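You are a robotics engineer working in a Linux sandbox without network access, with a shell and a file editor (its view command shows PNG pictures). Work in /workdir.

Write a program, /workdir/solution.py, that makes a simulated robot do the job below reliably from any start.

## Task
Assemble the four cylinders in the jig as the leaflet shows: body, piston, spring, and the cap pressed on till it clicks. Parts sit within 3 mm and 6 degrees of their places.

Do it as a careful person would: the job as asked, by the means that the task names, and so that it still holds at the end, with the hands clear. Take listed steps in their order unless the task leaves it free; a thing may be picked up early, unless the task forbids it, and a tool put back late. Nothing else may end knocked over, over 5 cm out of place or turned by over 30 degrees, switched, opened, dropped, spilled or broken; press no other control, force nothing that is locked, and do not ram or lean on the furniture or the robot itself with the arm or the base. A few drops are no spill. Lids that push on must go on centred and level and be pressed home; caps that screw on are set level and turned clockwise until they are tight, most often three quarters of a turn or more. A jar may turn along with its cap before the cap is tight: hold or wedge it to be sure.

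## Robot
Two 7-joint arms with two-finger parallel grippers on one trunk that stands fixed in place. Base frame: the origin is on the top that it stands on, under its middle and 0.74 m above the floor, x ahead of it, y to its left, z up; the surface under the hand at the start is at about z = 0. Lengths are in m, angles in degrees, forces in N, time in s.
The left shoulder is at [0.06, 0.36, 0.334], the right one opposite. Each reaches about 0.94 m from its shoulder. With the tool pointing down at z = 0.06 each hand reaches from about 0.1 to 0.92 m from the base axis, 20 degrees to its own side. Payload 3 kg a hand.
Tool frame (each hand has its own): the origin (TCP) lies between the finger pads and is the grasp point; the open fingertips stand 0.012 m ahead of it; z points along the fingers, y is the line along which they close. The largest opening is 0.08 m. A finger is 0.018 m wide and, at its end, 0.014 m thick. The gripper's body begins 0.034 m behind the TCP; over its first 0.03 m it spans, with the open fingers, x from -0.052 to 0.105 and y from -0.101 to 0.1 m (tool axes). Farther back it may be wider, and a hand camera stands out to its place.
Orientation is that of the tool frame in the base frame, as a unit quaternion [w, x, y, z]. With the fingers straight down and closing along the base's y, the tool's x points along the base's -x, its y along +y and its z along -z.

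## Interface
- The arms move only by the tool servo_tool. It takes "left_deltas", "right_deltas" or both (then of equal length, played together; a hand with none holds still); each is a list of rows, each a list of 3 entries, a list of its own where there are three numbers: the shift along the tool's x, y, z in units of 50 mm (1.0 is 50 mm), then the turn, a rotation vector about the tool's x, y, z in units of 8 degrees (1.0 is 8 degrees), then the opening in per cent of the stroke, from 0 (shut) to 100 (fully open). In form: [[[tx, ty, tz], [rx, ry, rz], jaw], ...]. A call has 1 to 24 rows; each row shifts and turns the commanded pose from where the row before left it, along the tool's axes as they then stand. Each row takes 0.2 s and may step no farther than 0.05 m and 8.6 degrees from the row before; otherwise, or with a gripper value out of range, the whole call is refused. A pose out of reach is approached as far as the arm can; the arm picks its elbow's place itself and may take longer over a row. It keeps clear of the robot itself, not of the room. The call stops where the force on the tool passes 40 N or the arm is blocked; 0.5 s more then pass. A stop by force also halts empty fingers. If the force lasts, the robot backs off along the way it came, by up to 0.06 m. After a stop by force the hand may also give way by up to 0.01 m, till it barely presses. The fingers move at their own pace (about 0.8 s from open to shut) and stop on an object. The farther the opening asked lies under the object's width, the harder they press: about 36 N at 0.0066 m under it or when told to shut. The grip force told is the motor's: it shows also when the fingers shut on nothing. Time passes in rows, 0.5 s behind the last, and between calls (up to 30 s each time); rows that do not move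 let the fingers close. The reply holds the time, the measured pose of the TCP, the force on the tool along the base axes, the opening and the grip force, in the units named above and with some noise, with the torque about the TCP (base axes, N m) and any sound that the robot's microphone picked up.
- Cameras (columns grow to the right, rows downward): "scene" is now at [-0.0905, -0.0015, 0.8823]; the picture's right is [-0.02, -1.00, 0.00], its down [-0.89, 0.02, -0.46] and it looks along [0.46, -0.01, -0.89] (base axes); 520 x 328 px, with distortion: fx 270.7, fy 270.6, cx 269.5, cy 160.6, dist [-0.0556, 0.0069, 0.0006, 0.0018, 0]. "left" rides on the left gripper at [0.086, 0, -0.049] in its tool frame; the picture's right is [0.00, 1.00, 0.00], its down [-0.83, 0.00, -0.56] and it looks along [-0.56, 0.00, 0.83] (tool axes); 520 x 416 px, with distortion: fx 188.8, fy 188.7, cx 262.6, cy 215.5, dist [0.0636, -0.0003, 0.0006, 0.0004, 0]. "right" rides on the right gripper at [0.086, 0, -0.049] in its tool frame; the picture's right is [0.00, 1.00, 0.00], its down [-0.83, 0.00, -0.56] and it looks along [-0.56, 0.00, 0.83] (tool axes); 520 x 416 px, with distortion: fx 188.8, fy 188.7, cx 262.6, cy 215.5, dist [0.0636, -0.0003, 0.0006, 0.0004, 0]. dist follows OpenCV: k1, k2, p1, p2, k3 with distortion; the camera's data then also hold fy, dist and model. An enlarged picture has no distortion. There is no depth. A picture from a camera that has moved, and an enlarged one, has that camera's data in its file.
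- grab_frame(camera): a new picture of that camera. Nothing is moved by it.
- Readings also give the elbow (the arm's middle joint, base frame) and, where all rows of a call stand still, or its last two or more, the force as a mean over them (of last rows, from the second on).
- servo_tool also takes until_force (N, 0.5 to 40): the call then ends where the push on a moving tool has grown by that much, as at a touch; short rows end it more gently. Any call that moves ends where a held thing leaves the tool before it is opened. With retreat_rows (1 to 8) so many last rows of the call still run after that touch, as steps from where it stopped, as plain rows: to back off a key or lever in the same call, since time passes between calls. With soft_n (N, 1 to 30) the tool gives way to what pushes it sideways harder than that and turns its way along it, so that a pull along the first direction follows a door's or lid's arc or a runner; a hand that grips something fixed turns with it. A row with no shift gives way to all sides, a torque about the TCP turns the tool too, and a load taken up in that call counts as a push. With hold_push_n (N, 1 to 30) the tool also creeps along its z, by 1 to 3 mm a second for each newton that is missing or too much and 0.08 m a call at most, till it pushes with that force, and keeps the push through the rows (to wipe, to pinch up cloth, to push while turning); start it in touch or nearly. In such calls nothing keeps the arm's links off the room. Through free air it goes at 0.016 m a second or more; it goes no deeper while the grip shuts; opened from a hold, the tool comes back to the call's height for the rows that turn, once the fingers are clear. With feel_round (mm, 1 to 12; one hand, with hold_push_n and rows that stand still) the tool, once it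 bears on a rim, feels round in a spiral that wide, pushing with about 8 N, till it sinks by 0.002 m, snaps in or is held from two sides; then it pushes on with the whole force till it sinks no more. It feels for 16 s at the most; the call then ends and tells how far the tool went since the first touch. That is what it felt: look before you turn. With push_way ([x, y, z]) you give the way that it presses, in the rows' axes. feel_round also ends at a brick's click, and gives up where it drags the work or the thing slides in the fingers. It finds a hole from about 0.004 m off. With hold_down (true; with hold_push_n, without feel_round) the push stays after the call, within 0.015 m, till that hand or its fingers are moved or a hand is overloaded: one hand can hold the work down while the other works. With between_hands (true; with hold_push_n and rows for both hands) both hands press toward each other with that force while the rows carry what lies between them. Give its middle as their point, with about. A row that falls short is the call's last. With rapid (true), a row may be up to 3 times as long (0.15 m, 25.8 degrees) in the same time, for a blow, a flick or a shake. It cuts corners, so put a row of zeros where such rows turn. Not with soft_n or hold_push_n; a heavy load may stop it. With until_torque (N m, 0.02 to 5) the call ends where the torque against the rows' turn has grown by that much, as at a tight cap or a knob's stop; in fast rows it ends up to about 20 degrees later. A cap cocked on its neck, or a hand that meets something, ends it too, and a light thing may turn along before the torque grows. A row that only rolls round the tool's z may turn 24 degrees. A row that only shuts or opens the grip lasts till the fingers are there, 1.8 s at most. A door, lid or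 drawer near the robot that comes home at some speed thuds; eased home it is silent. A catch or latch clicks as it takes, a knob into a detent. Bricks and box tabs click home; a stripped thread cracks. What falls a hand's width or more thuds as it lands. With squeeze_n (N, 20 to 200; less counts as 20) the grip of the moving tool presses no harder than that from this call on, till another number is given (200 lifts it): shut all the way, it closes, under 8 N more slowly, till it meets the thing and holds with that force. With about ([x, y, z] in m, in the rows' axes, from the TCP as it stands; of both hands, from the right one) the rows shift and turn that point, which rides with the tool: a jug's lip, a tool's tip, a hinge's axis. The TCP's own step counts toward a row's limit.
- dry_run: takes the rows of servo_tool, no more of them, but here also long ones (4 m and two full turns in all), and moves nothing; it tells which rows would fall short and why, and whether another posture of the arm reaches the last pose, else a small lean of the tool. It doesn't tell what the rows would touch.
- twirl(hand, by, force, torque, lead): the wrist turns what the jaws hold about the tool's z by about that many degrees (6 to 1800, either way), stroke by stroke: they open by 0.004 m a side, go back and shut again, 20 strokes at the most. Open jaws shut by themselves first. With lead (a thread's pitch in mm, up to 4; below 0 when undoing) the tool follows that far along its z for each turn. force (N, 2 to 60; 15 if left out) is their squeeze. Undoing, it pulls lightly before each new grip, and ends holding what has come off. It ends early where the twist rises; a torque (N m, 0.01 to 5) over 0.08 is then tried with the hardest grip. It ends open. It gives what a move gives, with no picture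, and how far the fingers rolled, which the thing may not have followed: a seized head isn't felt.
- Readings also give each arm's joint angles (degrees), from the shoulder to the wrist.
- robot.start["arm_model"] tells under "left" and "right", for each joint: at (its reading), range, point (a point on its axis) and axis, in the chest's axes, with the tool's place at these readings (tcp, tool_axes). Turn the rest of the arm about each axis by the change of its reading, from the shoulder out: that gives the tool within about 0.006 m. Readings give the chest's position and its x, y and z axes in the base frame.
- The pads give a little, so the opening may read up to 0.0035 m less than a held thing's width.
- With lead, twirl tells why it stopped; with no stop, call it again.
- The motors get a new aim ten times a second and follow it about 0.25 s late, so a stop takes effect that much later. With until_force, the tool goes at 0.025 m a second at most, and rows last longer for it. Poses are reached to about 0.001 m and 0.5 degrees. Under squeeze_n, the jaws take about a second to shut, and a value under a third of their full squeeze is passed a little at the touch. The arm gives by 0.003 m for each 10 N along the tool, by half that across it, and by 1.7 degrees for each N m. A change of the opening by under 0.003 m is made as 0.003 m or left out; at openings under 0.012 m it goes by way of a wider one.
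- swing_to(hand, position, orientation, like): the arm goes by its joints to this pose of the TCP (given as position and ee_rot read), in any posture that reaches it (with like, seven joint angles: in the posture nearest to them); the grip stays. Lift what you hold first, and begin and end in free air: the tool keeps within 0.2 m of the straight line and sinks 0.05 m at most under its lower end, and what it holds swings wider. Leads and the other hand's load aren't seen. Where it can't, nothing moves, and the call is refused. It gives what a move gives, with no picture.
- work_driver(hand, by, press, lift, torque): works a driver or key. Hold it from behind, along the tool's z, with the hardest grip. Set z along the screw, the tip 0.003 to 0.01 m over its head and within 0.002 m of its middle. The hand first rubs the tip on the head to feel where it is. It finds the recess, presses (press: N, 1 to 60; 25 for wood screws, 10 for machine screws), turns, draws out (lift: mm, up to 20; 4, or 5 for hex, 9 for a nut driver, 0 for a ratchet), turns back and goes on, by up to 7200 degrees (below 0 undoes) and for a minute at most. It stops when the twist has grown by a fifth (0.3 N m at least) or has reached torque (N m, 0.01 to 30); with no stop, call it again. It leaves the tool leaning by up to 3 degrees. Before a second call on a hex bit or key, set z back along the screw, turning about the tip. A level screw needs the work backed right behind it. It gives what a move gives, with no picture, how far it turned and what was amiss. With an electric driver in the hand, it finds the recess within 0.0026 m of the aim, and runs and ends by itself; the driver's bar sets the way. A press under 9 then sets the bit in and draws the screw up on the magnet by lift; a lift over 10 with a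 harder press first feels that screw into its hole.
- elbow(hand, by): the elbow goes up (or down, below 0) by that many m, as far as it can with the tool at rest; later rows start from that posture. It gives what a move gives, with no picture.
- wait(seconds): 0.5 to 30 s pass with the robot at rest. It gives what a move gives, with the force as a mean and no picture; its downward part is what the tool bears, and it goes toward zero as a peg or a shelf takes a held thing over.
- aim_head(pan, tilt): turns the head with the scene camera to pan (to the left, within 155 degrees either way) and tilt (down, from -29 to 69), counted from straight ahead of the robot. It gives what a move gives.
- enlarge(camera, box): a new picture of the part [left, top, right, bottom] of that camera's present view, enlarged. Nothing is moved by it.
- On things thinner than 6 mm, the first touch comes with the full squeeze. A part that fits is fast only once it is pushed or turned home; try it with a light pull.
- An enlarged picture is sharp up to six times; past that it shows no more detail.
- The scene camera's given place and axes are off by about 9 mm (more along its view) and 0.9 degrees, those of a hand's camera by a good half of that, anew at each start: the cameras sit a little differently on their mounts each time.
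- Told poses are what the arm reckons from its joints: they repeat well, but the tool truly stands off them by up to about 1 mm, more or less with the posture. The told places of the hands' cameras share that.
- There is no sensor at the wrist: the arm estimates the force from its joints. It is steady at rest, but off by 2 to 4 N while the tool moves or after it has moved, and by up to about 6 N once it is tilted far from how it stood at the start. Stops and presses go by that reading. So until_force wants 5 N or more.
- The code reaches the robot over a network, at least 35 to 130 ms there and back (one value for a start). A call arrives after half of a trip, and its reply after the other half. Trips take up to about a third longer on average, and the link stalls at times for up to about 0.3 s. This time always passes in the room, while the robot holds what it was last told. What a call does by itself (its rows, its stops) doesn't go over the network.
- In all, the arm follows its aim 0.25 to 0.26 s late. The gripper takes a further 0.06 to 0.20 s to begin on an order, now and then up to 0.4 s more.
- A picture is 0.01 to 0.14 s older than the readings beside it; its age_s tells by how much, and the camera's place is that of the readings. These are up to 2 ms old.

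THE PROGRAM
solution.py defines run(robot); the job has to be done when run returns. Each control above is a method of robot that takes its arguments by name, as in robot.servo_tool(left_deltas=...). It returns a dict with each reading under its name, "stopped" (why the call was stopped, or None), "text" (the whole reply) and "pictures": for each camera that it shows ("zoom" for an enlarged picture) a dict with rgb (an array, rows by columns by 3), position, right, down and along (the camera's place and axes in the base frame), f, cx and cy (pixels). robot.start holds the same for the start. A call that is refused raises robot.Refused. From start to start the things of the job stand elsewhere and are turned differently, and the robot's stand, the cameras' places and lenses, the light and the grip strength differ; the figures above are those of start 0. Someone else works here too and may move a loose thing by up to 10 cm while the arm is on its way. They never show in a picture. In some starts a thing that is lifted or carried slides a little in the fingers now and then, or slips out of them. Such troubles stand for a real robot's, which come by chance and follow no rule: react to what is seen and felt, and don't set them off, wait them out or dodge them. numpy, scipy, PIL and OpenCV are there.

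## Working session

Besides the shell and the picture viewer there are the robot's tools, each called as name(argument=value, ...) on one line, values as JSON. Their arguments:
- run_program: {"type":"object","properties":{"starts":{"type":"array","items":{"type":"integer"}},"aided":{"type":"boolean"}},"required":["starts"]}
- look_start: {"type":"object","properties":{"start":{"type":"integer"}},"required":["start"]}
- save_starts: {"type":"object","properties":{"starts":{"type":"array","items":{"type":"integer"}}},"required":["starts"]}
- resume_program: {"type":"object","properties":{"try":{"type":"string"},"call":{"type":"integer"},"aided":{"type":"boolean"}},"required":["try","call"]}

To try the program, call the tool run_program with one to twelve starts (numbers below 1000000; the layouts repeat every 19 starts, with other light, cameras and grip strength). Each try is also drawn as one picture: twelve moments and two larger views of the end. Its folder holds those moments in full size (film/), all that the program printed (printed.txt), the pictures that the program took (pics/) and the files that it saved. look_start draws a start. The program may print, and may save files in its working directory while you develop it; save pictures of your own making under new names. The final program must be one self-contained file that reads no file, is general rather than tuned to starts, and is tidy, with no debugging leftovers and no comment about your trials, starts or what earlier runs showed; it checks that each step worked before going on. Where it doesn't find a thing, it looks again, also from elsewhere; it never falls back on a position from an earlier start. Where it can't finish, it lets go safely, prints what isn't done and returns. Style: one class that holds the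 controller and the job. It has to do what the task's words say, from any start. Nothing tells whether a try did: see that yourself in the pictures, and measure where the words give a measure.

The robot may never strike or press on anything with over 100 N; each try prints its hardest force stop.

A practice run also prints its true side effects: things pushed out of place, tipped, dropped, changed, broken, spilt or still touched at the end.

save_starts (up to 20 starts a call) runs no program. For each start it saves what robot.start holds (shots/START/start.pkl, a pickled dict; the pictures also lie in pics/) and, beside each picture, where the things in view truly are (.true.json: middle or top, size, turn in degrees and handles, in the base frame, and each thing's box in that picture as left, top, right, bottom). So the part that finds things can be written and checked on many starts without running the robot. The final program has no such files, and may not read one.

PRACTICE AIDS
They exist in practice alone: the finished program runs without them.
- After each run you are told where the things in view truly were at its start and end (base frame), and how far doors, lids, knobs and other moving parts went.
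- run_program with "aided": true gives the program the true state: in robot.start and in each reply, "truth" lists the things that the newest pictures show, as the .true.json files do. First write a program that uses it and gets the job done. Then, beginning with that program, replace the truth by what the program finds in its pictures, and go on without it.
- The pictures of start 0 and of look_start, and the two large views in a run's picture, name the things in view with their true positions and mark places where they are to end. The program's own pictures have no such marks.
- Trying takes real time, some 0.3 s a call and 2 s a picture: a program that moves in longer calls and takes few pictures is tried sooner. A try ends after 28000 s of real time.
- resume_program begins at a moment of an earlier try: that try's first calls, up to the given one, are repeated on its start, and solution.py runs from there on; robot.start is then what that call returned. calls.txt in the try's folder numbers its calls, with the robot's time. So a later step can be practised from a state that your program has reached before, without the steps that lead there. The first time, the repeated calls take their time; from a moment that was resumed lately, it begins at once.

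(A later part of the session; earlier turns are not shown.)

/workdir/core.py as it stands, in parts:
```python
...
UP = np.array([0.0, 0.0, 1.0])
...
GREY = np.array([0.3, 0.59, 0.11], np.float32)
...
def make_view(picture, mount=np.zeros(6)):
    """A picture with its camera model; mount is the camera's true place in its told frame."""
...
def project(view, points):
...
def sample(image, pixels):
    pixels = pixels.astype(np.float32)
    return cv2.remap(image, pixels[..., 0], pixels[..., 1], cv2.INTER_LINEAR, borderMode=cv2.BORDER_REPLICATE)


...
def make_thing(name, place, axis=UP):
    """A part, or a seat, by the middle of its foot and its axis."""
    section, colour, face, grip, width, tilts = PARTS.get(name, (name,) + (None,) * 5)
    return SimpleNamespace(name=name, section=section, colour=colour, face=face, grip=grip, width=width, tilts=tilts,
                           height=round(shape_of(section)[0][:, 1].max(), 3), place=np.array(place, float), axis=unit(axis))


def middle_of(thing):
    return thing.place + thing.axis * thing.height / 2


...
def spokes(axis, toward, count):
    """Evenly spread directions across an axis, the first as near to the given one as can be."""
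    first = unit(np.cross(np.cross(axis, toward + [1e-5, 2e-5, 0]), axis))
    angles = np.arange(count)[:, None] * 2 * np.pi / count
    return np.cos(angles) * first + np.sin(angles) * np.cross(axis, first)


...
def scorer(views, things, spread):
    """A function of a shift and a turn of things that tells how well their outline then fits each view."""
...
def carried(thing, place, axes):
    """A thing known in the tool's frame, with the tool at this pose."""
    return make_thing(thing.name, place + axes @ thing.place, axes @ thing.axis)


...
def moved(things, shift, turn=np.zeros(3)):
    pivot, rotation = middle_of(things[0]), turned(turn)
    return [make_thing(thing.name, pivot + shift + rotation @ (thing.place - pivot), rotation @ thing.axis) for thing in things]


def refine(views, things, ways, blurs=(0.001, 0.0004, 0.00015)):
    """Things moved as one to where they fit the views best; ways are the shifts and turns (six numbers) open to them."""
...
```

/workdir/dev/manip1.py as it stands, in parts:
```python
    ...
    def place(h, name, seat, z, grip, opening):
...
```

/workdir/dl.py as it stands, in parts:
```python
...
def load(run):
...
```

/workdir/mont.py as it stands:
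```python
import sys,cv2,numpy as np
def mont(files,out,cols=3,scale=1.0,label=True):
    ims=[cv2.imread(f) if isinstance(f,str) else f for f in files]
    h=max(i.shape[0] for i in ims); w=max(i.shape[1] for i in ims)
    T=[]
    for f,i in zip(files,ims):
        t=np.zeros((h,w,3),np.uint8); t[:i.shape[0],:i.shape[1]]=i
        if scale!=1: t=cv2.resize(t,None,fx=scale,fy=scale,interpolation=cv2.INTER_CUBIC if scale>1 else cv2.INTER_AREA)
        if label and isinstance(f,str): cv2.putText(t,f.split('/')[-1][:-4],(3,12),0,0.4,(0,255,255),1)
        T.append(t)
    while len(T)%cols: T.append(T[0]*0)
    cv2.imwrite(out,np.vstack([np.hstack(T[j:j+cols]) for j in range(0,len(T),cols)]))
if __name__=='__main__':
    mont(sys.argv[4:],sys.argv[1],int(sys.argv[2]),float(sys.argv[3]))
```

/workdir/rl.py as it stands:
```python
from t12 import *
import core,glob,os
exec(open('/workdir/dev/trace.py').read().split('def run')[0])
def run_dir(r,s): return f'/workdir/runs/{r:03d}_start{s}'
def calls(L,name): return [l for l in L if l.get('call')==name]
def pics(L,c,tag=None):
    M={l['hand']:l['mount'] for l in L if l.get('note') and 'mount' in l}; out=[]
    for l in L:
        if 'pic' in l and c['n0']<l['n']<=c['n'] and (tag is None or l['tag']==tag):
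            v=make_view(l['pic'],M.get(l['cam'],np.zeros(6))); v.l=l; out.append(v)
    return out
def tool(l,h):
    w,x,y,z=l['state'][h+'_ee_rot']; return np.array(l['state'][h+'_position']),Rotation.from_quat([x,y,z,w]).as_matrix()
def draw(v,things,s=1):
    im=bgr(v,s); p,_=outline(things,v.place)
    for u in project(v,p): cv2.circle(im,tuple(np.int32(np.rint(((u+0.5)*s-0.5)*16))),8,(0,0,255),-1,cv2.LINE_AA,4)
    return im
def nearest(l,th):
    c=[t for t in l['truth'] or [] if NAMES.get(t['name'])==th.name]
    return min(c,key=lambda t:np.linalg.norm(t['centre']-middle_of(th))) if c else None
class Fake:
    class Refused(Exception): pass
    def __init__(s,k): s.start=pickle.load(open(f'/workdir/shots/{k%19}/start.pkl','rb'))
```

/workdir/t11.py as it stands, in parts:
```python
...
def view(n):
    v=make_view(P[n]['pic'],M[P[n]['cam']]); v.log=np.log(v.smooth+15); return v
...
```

View /workdir/v/a.png

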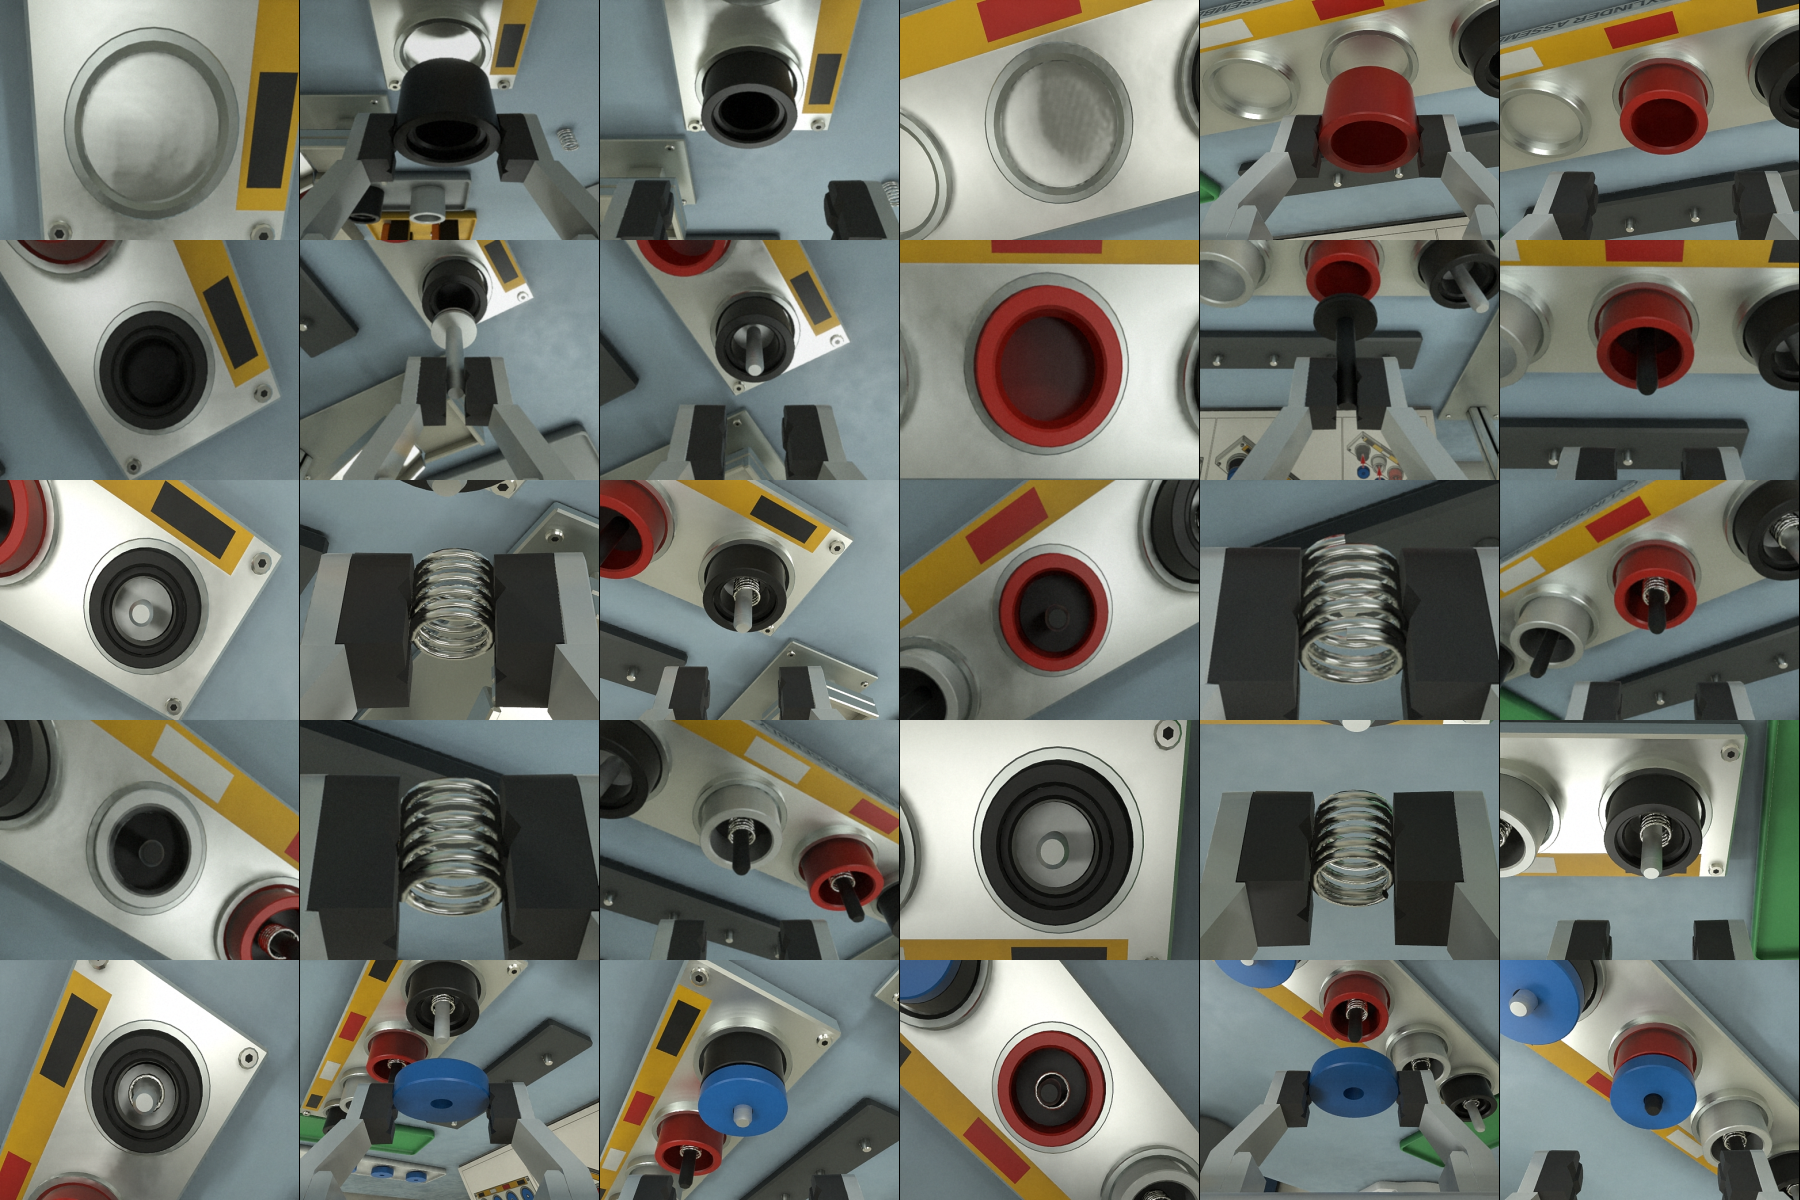

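```bash
cd /workdir && grep -h "left the tool\|heard" runs/016_start*/trace.txt | cut -c1-330; grep -n "search_near\|pick.*None" runs/016_start7/trace.txt | cut -c1-200; grep -A12 "press\[" runs/016_start7/trace.txt | grep -v " plan\| measure" | cut -c1-220 | head -30
```

```text
  #167 servo_tool t=218.4 right p=[0.314, 0.3262, 0.0651] F=[0.4, 1.7, -1.6] op=0.0/18.6 q=[ 64.  53.   8.  79.  -9.  49. -61.] stop=stopped in row 5 (right hand): the held thing left the tool; the commanded pose is now the measured one ['stopped in row 5 (right hand): the held thing left the tool; the commanded pose is now the 
  #409 servo_tool t=602.1 left p=[0.2996, 0.0808, 0.0608] F=[-3.2, 5.0, 22.1] op=0.0142/0.1 q=[ 49.  10.   0. 161.  -0.  10. -11.] stop=None ['heard: snap']
  #436 servo_tool t=646.0 left p=[0.2989, 0.0138, 0.0621] F=[0.2, 1.2, 0.4] op=0.0142/0.1 q=[ 33.  15.  18. 151. -18.  16. -81.] stop=stopped in row 5 (left hand): the force on the tool changed by as much as was asked; the commanded pose now lies on the row's line, as far along as the tool got ['heard: snap', "stopped in row 5 (
  #467 servo_tool t=695.3 left p=[0.2992, -0.054, 0.0625] F=[0.2, 0.1, -0.2] op=0.0142/0.2 q=[ 56.  20.   4. 141.  -4.  19.  48.] stop=stopped in row 5 (left hand): the force on the tool changed by as much as was asked; the commanded pose now lies on the row's line, as far along as the tool got ['heard: snap', "stopped in row 5 
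  #497 servo_tool t=743.0 right p=[0.298, -0.1211, 0.0616] F=[-0.9, 0.2, 0.7] op=0.0139/0.1 q=[ 22.   7.  19. 166. -16.   8.  -4.] stop=stopped in row 5 (right hand): the force on the tool changed by as much as was asked; the commanded pose now lies on the row's line, as far along as the tool got ['heard: snap', "stopped in row 
36:    #168-177 t=231 cpu0.4 search_near[right, [314.3, 327.4, 3.5]] -> True
37:  #151-177 t=231 cpu1.3 pick[<silver body [314.2, 326.9, 3.5] ax[0.0, 0.0, 1.0]>] -> None
  #401-412 t=604 cpu0.1 press[left, 0] -> True
#381-412 t=604 cpu1.2 add_part[0] -> None
    #418-420 t=622 cpu0.0 lower -> 0.0007 F=[1.2, 0.2, -0.8]
  #412-422 t=624 cpu0.6 pick[<cap [357.3, -359.5, 4.4] ax[0.0, 0.0, 1.0]>] -> [left, <cap [0.3, -0.0, 17.2] ax[0.0, 0.0, -1.0]>]
    #425-426 t=630 cpu0.1 check_grip[left, <cap [0.3, -0.0, 17.2] ax[0.0, 0.0, -1.0]>] -> <cap [0.4, -0.0, 16.4] ax[-0.0, 0.0, -1.0]> | off truth [0.7, 0.6, -0.0] tilt 0
  #429 servo_tool t=637.1 left p=[0.2978, 0.0139, 0.0544] F=[1.0, -1.2, 1.6] op=0.0393/24.6 q=[ 37.  16.  15. 151. -17.  14. -67.] stop=stopped in row 20 (left hand): the force on the tool changed by as much as was asked
    #427-429 t=637 cpu0.0 lower -> 0.0030 F=[1.0, -1.2, 1.6]
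  #422-432 t=640 cpu0.4 insert[left, <cap [0.3, -0.0, 17.2] ax[0.0, 0.0, -1.0]>, 1] -> True
--
  #432-443 t=651 cpu0.1 press[left, 1] -> True
#412-443 t=651 cpu1.1 add_part[1] -> None
    #449-451 t=671 cpu0.0 lower -> -0.0003 F=[2.7, 0.1, -0.5]
  #443-453 t=674 cpu0.8 pick[<cap [425.3, -361.1, 4.0] ax[0.0, 0.0, 1.0]>] -> [left, <cap [2.4, -0.0, 17.5] ax[-0.17, 0.0, -0.99]>]
    #456-457 t=679 cpu0.1 check_grip[left, <cap [2.4, -0.0, 17.5] ax[-0.17, 0.0, -0.99]>] -> <cap [2.5, -0.0, 16.7] ax[-0.18, 0.0, -0.98]> | off truth [0.1, 1.0, 1.1] tilt 1
  #460 servo_tool t=686.0 left p=[0.2981, -0.0535, 0.0549] F=[1.5, -0.7, 2.5] op=0.0393/24.7 q=[ 60.  21.  -3. 146. -22.   4.  34.] stop=stopped in row 21 (left hand): the force on the tool changed by as much as was aske
    #458-460 t=686 cpu0.0 lower -> 0.0030 F=[1.5, -0.7, 2.5]
  #453-463 t=689 cpu0.4 insert[left, <cap [2.4, -0.0, 17.5] ax[-0.17, 0.0, -0.99]>, 2] -> True
--
  #463-474 t=700 cpu0.1 press[left, 2] -> True
#443-474 t=700 cpu1.3 add_part[2] -> None
    #479-481 t=719 cpu0.0 lower -> -0.0001 F=[1.0, -0.5, 0.4]
  #474-483 t=722 cpu0.7 pick[<cap [493.2, -362.9, 4.4] ax[0.0, 0.0, 1.0]>] -> [right, <cap [-4.9, -0.0, 17.7] ax[0.26, 0.0, -0.97]>]
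    #486-487 t=726 cpu0.1 check_grip[right, <cap [-4.9, -0.0, 17.7] ax[0.26, 0.0, -0.97]>] -> <cap [-4.0, -0.0, 17.3] ax[0.22, 0.0, -0.98]> | off truth [-0.0, 0.4, 0.9] tilt 0
  #490 servo_tool t=733.5 right p=[0.2987, -0.121, 0.0561] F=[-0.2, -0.1, -0.6] op=0.0389/24.9 q=[ 21.  10.  22. 159. -32.  24. -17.] stop=stopped in row 21 (right hand): the force on the tool changed by as much as was a
    #488-490 t=734 cpu0.0 lower -> 0.0033 F=[-0.2, -0.1, -0.6]
  #483-493 t=736 cpu0.4 insert[right, <cap [-4.9, -0.0, 17.7] ax[0.26, 0.0, -0.97]>, 3] -> True
--
  #493-502 t=747 cpu0.1 press[right, 3] -> True
#474-502 t=747 cpu1.2 add_part[3] -> None
```

```bash
cd /workdir && cat > t33.py <<'E'
from rl import *
def coil_texture(view, spring):
    front = spokes(spring.axis, view.place - spring.place, 24)[np.arange(-3, 4)]
    points = spring.place + 0.0062 * front[:, None] + np.arange(0.007, 0.0135, 0.0001)[:, None] * spring.axis
    grey = np.log(sample(view.rgb, project(view, points)).min(2) + 15)
    return np.median(np.std(grey - ndimage.gaussian_filter1d(grey, 8, axis=1), axis=1))
for s in (0,2,3,7):
    L=load(run_dir(16,s)); stacks=[[] for _ in range(4)]
    for c in calls(L,'insert'):
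        if not c['out']: continue
        h,held,seat=c['args']; P=pics(L,c,'after')
        m=[l for l in calls(L,'measure') if c['n0']<=l['n0']<c['n']][0]['out'][0]
        v=P[0]; k=len(stacks[seat]); stacks[seat].append(held.name)
        names=stacks[seat][:1]+[ 'silver piston' if 'black' in stacks[seat][0] else 'black piston','spring','cap']
        things=[make_thing(n,np.r_[m.place[:2],z]) for n,z in zip(names,(0.014,0.017,0.0216,0.037))]
        o=[]
        for j,th in enumerate(things):
            v.screens=things[:min(j,2)]
            if j==2: o.append(coil_texture(v,th)); continue
            f=refine([v],[th],np.eye(6)[:2],(0.001,0.0004)); o.append(scorer([v],f,0.0004)()[0])
        print(s,seat,held.name,np.round(o,2))
E
python3 t33.py
```

```text
0 0 black body [ 0.76 -0.03  0.04  0.22]
0 1 red body [ 0.77 -0.01  0.03  0.22]
0 2 silver body [0.6  0.   0.01 0.16]
0 3 black body [0.75 0.3  0.03 0.23]
2 0 black body [ 0.69 -0.06  0.04  0.17]
2 0 silver piston [0.61 0.69 0.02 0.21]
3 0 black body [0.78 0.01 0.04 0.19]
3 1 red body [0.81 0.01 0.03 0.46]
3 2 silver body [ 0.68 -0.01  0.02  0.29]
3 3 black body [ 0.74 -0.05  0.04  0.38]
3 0 silver piston [0.67 0.75 0.01 0.27]
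3 3 silver piston [0.64 0.76 0.02 0.21]
7 0 black body [ 0.83 -0.12  0.05  0.16]
7 1 red body [0.73 0.01 0.04 0.18]
7 2 silver body [ 0.59 -0.03  0.01  0.14]
7 3 black body [0.72 0.19 0.05 0.16]
7 0 silver piston [0.74 0.8  0.02 0.36]
7 1 black piston [0.68 0.52 0.06 0.48]
7 2 black piston [0.55 0.69 0.03 0.18]
7 3 silver piston [0.66 0.75 0.02 0.24]
7 0 spring [0.65 0.46 0.5  0.25]
7 1 spring [0.64 0.39 0.31 0.22]
7 2 spring [0.51 0.39 0.3  0.16]
7 3 spring [0.7  0.46 0.55 0.29]
7 0 cap [0.3  0.16 0.08 0.76]
7 1 cap [0.39 0.16 0.05 0.84]
7 2 cap [0.33 0.13 0.02 0.75]
7 3 cap [0.33 0.36 0.01 0.81]
```

```bash
cd /workdir && cat > t34.py <<'E'
from rl import *
for s in (0,2,3,7):
    L=load(run_dir(16,s))
    for c in calls(L,'insert'):
        G=[l for l in calls(L,'check_grip') if c['n0']<=l['n0']<c['n']]
        if not G or G[0]['args'][1].name=='spring': continue
        g=G[0]; h,held=g['args']; v=pics(L,g)[0]; p,R=tool(v.l,h)
        m=[l for l in calls(L,'measure') if c['n0']<=l['n0']<c['n']][0]['out']
        th=carried(held,p,R); y=R[:,1]; x=np.cross(y,UP)
        pitch=y/0.02; piv=np.r_[np.cross(pitch,middle_of(th)-p),pitch]
        f0=refine([v],[th],np.array([np.r_[y,0,0,0],np.r_[x,0,0,0]]))[0]
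        f1=refine([v],[th],np.array([np.r_[y,0,0,0],np.r_[UP,0,0,0]]))[0]
        f2=refine([v],[th],np.array([np.r_[y,0,0,0],np.r_[x,0,0,0],np.r_[UP,0,0,0],piv]))[0]
        sc=[scorer([v],[f],0.0004)()[0] for f in (f0,f1,f2)]
        v.screens=[f1]
        b=refine([v],m,np.array([np.r_[y,0,0,0],np.r_[x,0,0,0]]),(0.0015,0.001,0.0004,0.00015)); sb=scorer([v],b,0.0004)()[0]
        d=lambda a,b:np.round(np.array([x,y,UP])@(a.place-b.place)*1e3,1)
        lo=[round(float(l['out'])*1e3,1) for l in calls(L,'lower') if c['n0']<=l['n0']<c['n']]
        print(s,h[0],held.name.ljust(13),'xy',d(f0,th)[:2],'yz',d(f1,th)[1:],'all',d(f2,th),'%.1f'%np.degrees(f2.axis@x),np.round(sc,2),'| target',d(b[0],m[0])[:2],'%.2f'%sb,'| rel',(d(b[0],m[0])-d(f0,th))[:2],lo[:5])
E
python3 t34.py
```

```text
0 r black body    xy [1.9 1.5] yz [1.2 1.3] all [0.4 1.2 1.1] -0.2 [0.64 0.76 0.77] | target [1.4 0.6] 0.55 | rel [-0.5 -0.9] [1.7]
0 r red body      xy [1.2 0.6] yz [0.6 0.9] all [0.6 0.6 0.6] -0.6 [0.74 0.77 0.78] | target [1.2 0.6] 0.51 | rel [0. 0.] [1.8]
0 r silver body   xy [1.8 1. ] yz [0.8 1.2] all [0.7 0.8 0.8] -0.3 [0.64 0.7  0.73] | target [ 1.8 -0.3] 0.57 | rel [ 0.  -1.3] [1.8]
0 r black body    xy [-1.2  0.7] yz [ 0.7 -0.8] all [ 0.6  0.7 -1. ] -0.5 [0.7  0.77 0.78] | target [0.9 0.4] 0.47 | rel [ 2.1 -0.3] [5.6, 1.9]
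2 r black body    xy [2.3 0.9] yz [0.9 1.3] all [1.4 0.9 0.5] 0.3 [0.71 0.66 0.73] | target [ 1.6 -0.1] 0.56 | rel [-0.7 -1. ] [7.9, 7.4, 7.1, 8.7, 8.3]
2 r black body    xy [-1.1  1.4] yz [ 1.3 -0.7] all [ 0.6  1.3 -1. ] 0.2 [0.64 0.73 0.75] | target [1.6 0.1] 0.54 | rel [ 2.7 -1.3] [5.6, 6.7, 5.4, 3.0]
2 r silver piston xy [3.9 1. ] yz [1.  2.5] all [1.2 1.1 1.6] 0.1 [0.45 0.5  0.5 ] | target [-0.4  0. ] 0.66 | rel [-4.3 -1. ] [16.3, 17.1, -0.2]
3 r black body    xy [2.  1.4] yz [1.  1.2] all [0.5 1.  1. ] -0.0 [0.61 0.75 0.75] | target [ 1.3 -0.1] 0.60 | rel [-0.7 -1.5] [1.8]
3 r red body      xy [1.7 0.2] yz [0.  1.1] all [ 0.4 -0.   0.9] -0.0 [0.72 0.81 0.83] | target [ 1.2 -0.3] 0.68 | rel [-0.5 -0.5] [2.0]
3 r silver body   xy [ 0.9 -0.6] yz [-0.5  0.4] all [ 0.4 -0.5  0.3] 0.0 [0.7  0.69 0.7 ] | target [ 2.3 -0.4] 0.56 | rel [1.4 0.2] [1.3]
3 r black body    xy [ 2.7 -0.2] yz [0.4 1.8] all [0.6 0.4 1.4] -0.0 [0.61 0.76 0.78] | target [ 1.3 -0.5] 0.47 | rel [-1.4 -0.3] [6.1, 2.0]
3 l silver piston xy [0.4 0. ] yz [0.1 0.4] all [ 1.1  0.  -0.4] -0.2 [0.52 0.51 0.52] | target [-0.4  0.1] 0.69 | rel [-0.8  0.1] [1.7]
3 l silver piston xy [-0.3  0.4] yz [ 0.4 -0.2] all [-0.3  0.4  0. ] -0.3 [0.52 0.51 0.51] | target [-0.9  0.2] 0.66 | rel [-0.6 -0.2] [1.3]
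7 r black body    xy [-1.1 -0.7] yz [-0.5 -0.5] all [ 1.  -0.4 -1. ] -0.3 [0.61 0.71 0.75] | target [ 1.  -0.6] 0.62 | rel [2.1 0.1] [5.7, 1.7]
7 l red body      xy [1.  0.5] yz [0.5 0.6] all [ 1.3  0.5 -0.1] -0.7 [0.76 0.71 0.76] | target [ 2.  -0.4] 0.55 | rel [ 1.  -0.9] [2.7]
7 r silver body   xy [0.1 1.1] yz [1.1 0.1] all [-0.1  1.1  0.2] 0.1 [0.65 0.66 0.66] | target [ 1.4 -0.1] 0.43 | rel [ 1.3 -1.2] [5.9, 6.7, 1.8]
7 r black body    xy [-1.6  0.3] yz [-0.1 -0.8] all [ 1.3 -0.1 -1.4] -0.4 [0.53 0.68 0.73] | target [ 1.2 -0.7] 0.54 | rel [ 2.8 -1. ] [1.6]
7 r silver piston xy [-0.3 -0.4] yz [-0.4 -0.5] all [ 0.7 -0.3 -1.1] -0.4 [0.61 0.62 0.64] | target [-0.3 -0.2] 0.66 | rel [0.  0.2] [1.4]
7 r black piston  xy [2.1 0.6] yz [0.4 1.7] all [1.6 0.6 0.5] -0.5 [0.67 0.6  0.67] | target [-0.1 -0.3] 0.71 | rel [-2.2 -0.9] [2.3]
7 l black piston  xy [1.  0.4] yz [0. 1.] all [ 1.1  0.4 -0.1] 0.4 [0.7  0.66 0.7 ] | target [-0.  -0.1] 0.56 | rel [-1.  -0.5] [2.5]
7 l silver piston xy [-1.4  0.4] yz [ 0.3 -1.9] all [ 0.9  0.2 -2.7] 0.4 [0.45 0.5  0.5 ] | target [ 0.3 -0.3] 0.70 | rel [ 1.7 -0.7] [2.2]
7 l cap           xy [-0.   0.1] yz [ 0.1 -0. ] all [ 0.2  0.1 -0.1] 0.1 [0.53 0.53 0.53] | target [ 0.3 -0.6] 0.54 | rel [ 0.3 -0.7] [2.7]
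7 l cap           xy [1.  0.2] yz [0.2 0.7] all [1.1 0.2 0. ] -0.2 [0.71 0.68 0.72] | target [-0.1  0.1] 0.65 | rel [-1.1 -0.1] [3.0]
7 l cap           xy [ 1.6 -0.1] yz [-0.   0.7] all [ 4.  -0.1 -0.7] 0.9 [0.6  0.57 0.59] | target [ 0.3 -0.3] 0.59 | rel [-1.3 -0.2] [3.0]
7 r cap           xy [-0.9 -1. ] yz [-0.9 -0.8] all [ 0.1 -1.  -0.9] -0.6 [0.62 0.69 0.69] | target [-0.1 -0.3] 0.65 | rel [0.8 0.7] [3.3]
```

```bash
cd /workdir && cat > t35.py <<'E'
from rl import *
for s in (0,2,3,7):
    L=load(run_dir(16,s)); V=[make_view(l['pic']) for l in L if l.get('tag')=='scan' and 'pic' in l][:48]
    out=[]
    for w,z in zip(V[::2],V[1::2]):
        h,wd=z.rgb.shape[:2]; u=np.stack(np.meshgrid(np.arange(wd),np.arange(h)),-1)
        rays=np.dstack([(u-z.centre)/z.focal,np.ones((h,wd))])@z.axes.T
        px=project(w,z.place+rays); a=cv2.remap(w.rgb@GREY,px[...,0].astype('f'),px[...,1].astype('f'),cv2.INTER_CUBIC); b=z.rgb@GREY
        k=z.focal[0]/w.focal[0]; b=cv2.GaussianBlur(b,(0,0),0.6*k)
        M=np.eye(2,3,dtype='f')
        try: cc,M=cv2.findTransformECC(a,b,M,cv2.MOTION_TRANSLATION,(3,100,1e-5),None,5)
        except Exception: continue
        out.append([M[0,2]/k,M[1,2]/k,k,cc])
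    out=np.array(out); print(s,np.median(out[:12],0).round(2),np.median(out[12:],0).round(2),out.std(0).round(2))
E
python3 t35.py
```

```text
0 [0.19 0.16 2.47 0.98] [0.16 0.17 2.47 0.99] [0.09 0.11 0.24 0.01]
2 [0.19 0.16 2.36 0.98] [0.18 0.17 2.43 0.99] [0.21 0.14 0.26 0.01]
3 [0.18 0.16 2.35 0.98] [0.15 0.14 2.42 0.99] [0.09 0.16 0.26 0.01]
7 [0.19 0.11 2.59 0.98] [0.15 0.16 2.39 0.98] [0.09 0.1  0.25 0.01]
```

```bash
cd /workdir && cat > t36.py <<'E'
from rl import *
from mont import mont
ims=[]
for s in (7,):
    L=load(run_dir(16,s))
    for g in calls(L,'check_grip'):
        h,held=g['args']
        if held.name!='spring': continue
        v=pics(L,g)[0]; p,R=tool(v.l,h)
        th=carried(held,p,R); y=R[:,1]; x=np.cross(y,UP)
        pitch=y/0.02; piv=np.r_[np.cross(pitch,middle_of(th)-p),pitch]
        W=np.array([np.r_[y,0,0,0],np.r_[UP,0,0,0],np.r_[x,0,0,0],piv])
        d=lambda a,b:np.round(np.array([x,y,UP])@(a.place-b.place)*1e3,1)
        F=[refine([v],[th],W[:2])[0]]+[refine([v],moved([th],sh),W)[0] for sh in (0*UP,-0.004*UP,0.005*x,-0.005*x)]
        for f in F: print(s,d(f,th),'%.1f'%np.degrees(f.axis@x),'%.2f'%scorer([v],[f],0.0004)()[0],end=' | ')
        print(); ims.append(draw(v,[F[0]]))
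mont(ims,'v/a.png',4,0.8)
E
python3 t36.py
```

```text
7 [-0.   0.4 -2.3] 0.1 0.76 | 7 [10.4  0.5 -5.2] -22.0 0.72 | 7 [ 9.8  0.5 -4.7] -22.3 0.73 | 7 [11.6  0.4  2.6] -16.3 0.57 | 7 [11.   0.5 -5.5] -25.6 0.71 | 
7 [-0.   0.7 -0.2] 0.3 0.74 | 7 [ 8.1  0.9 -2.3] -14.2 0.75 | 7 [ 6.9  0.9 -1.8] -13.8 0.74 | 7 [ 7.2  0.9 -1.9] -13.8 0.74 | 7 [ 7.9  0.9 -2.2] -14.3 0.75 | 
7 [-0.   0.5 -1. ] 0.1 0.73 | 7 [ 5.5  0.8 -3. ] -6.4 0.72 | 7 [ 5.7  0.8 -3.5] -4.3 0.75 | 7 [6.8 0.8 3.6] -12.3 0.68 | 7 [ 5.9  0.8 -3.8] -6.9 0.72 | 
7 [-0.   0.2 -2.1] 0.1 0.79 | 7 [ 6.6  0.  -2.8] -21.4 0.81 | 7 [ 9.3  0.1 -4.1] -22.9 0.83 | 7 [3.6 0.  0.4] 16.3 0.53 | 7 [ 7.4 -0.  -2.7] -23.4 0.83 | 
```

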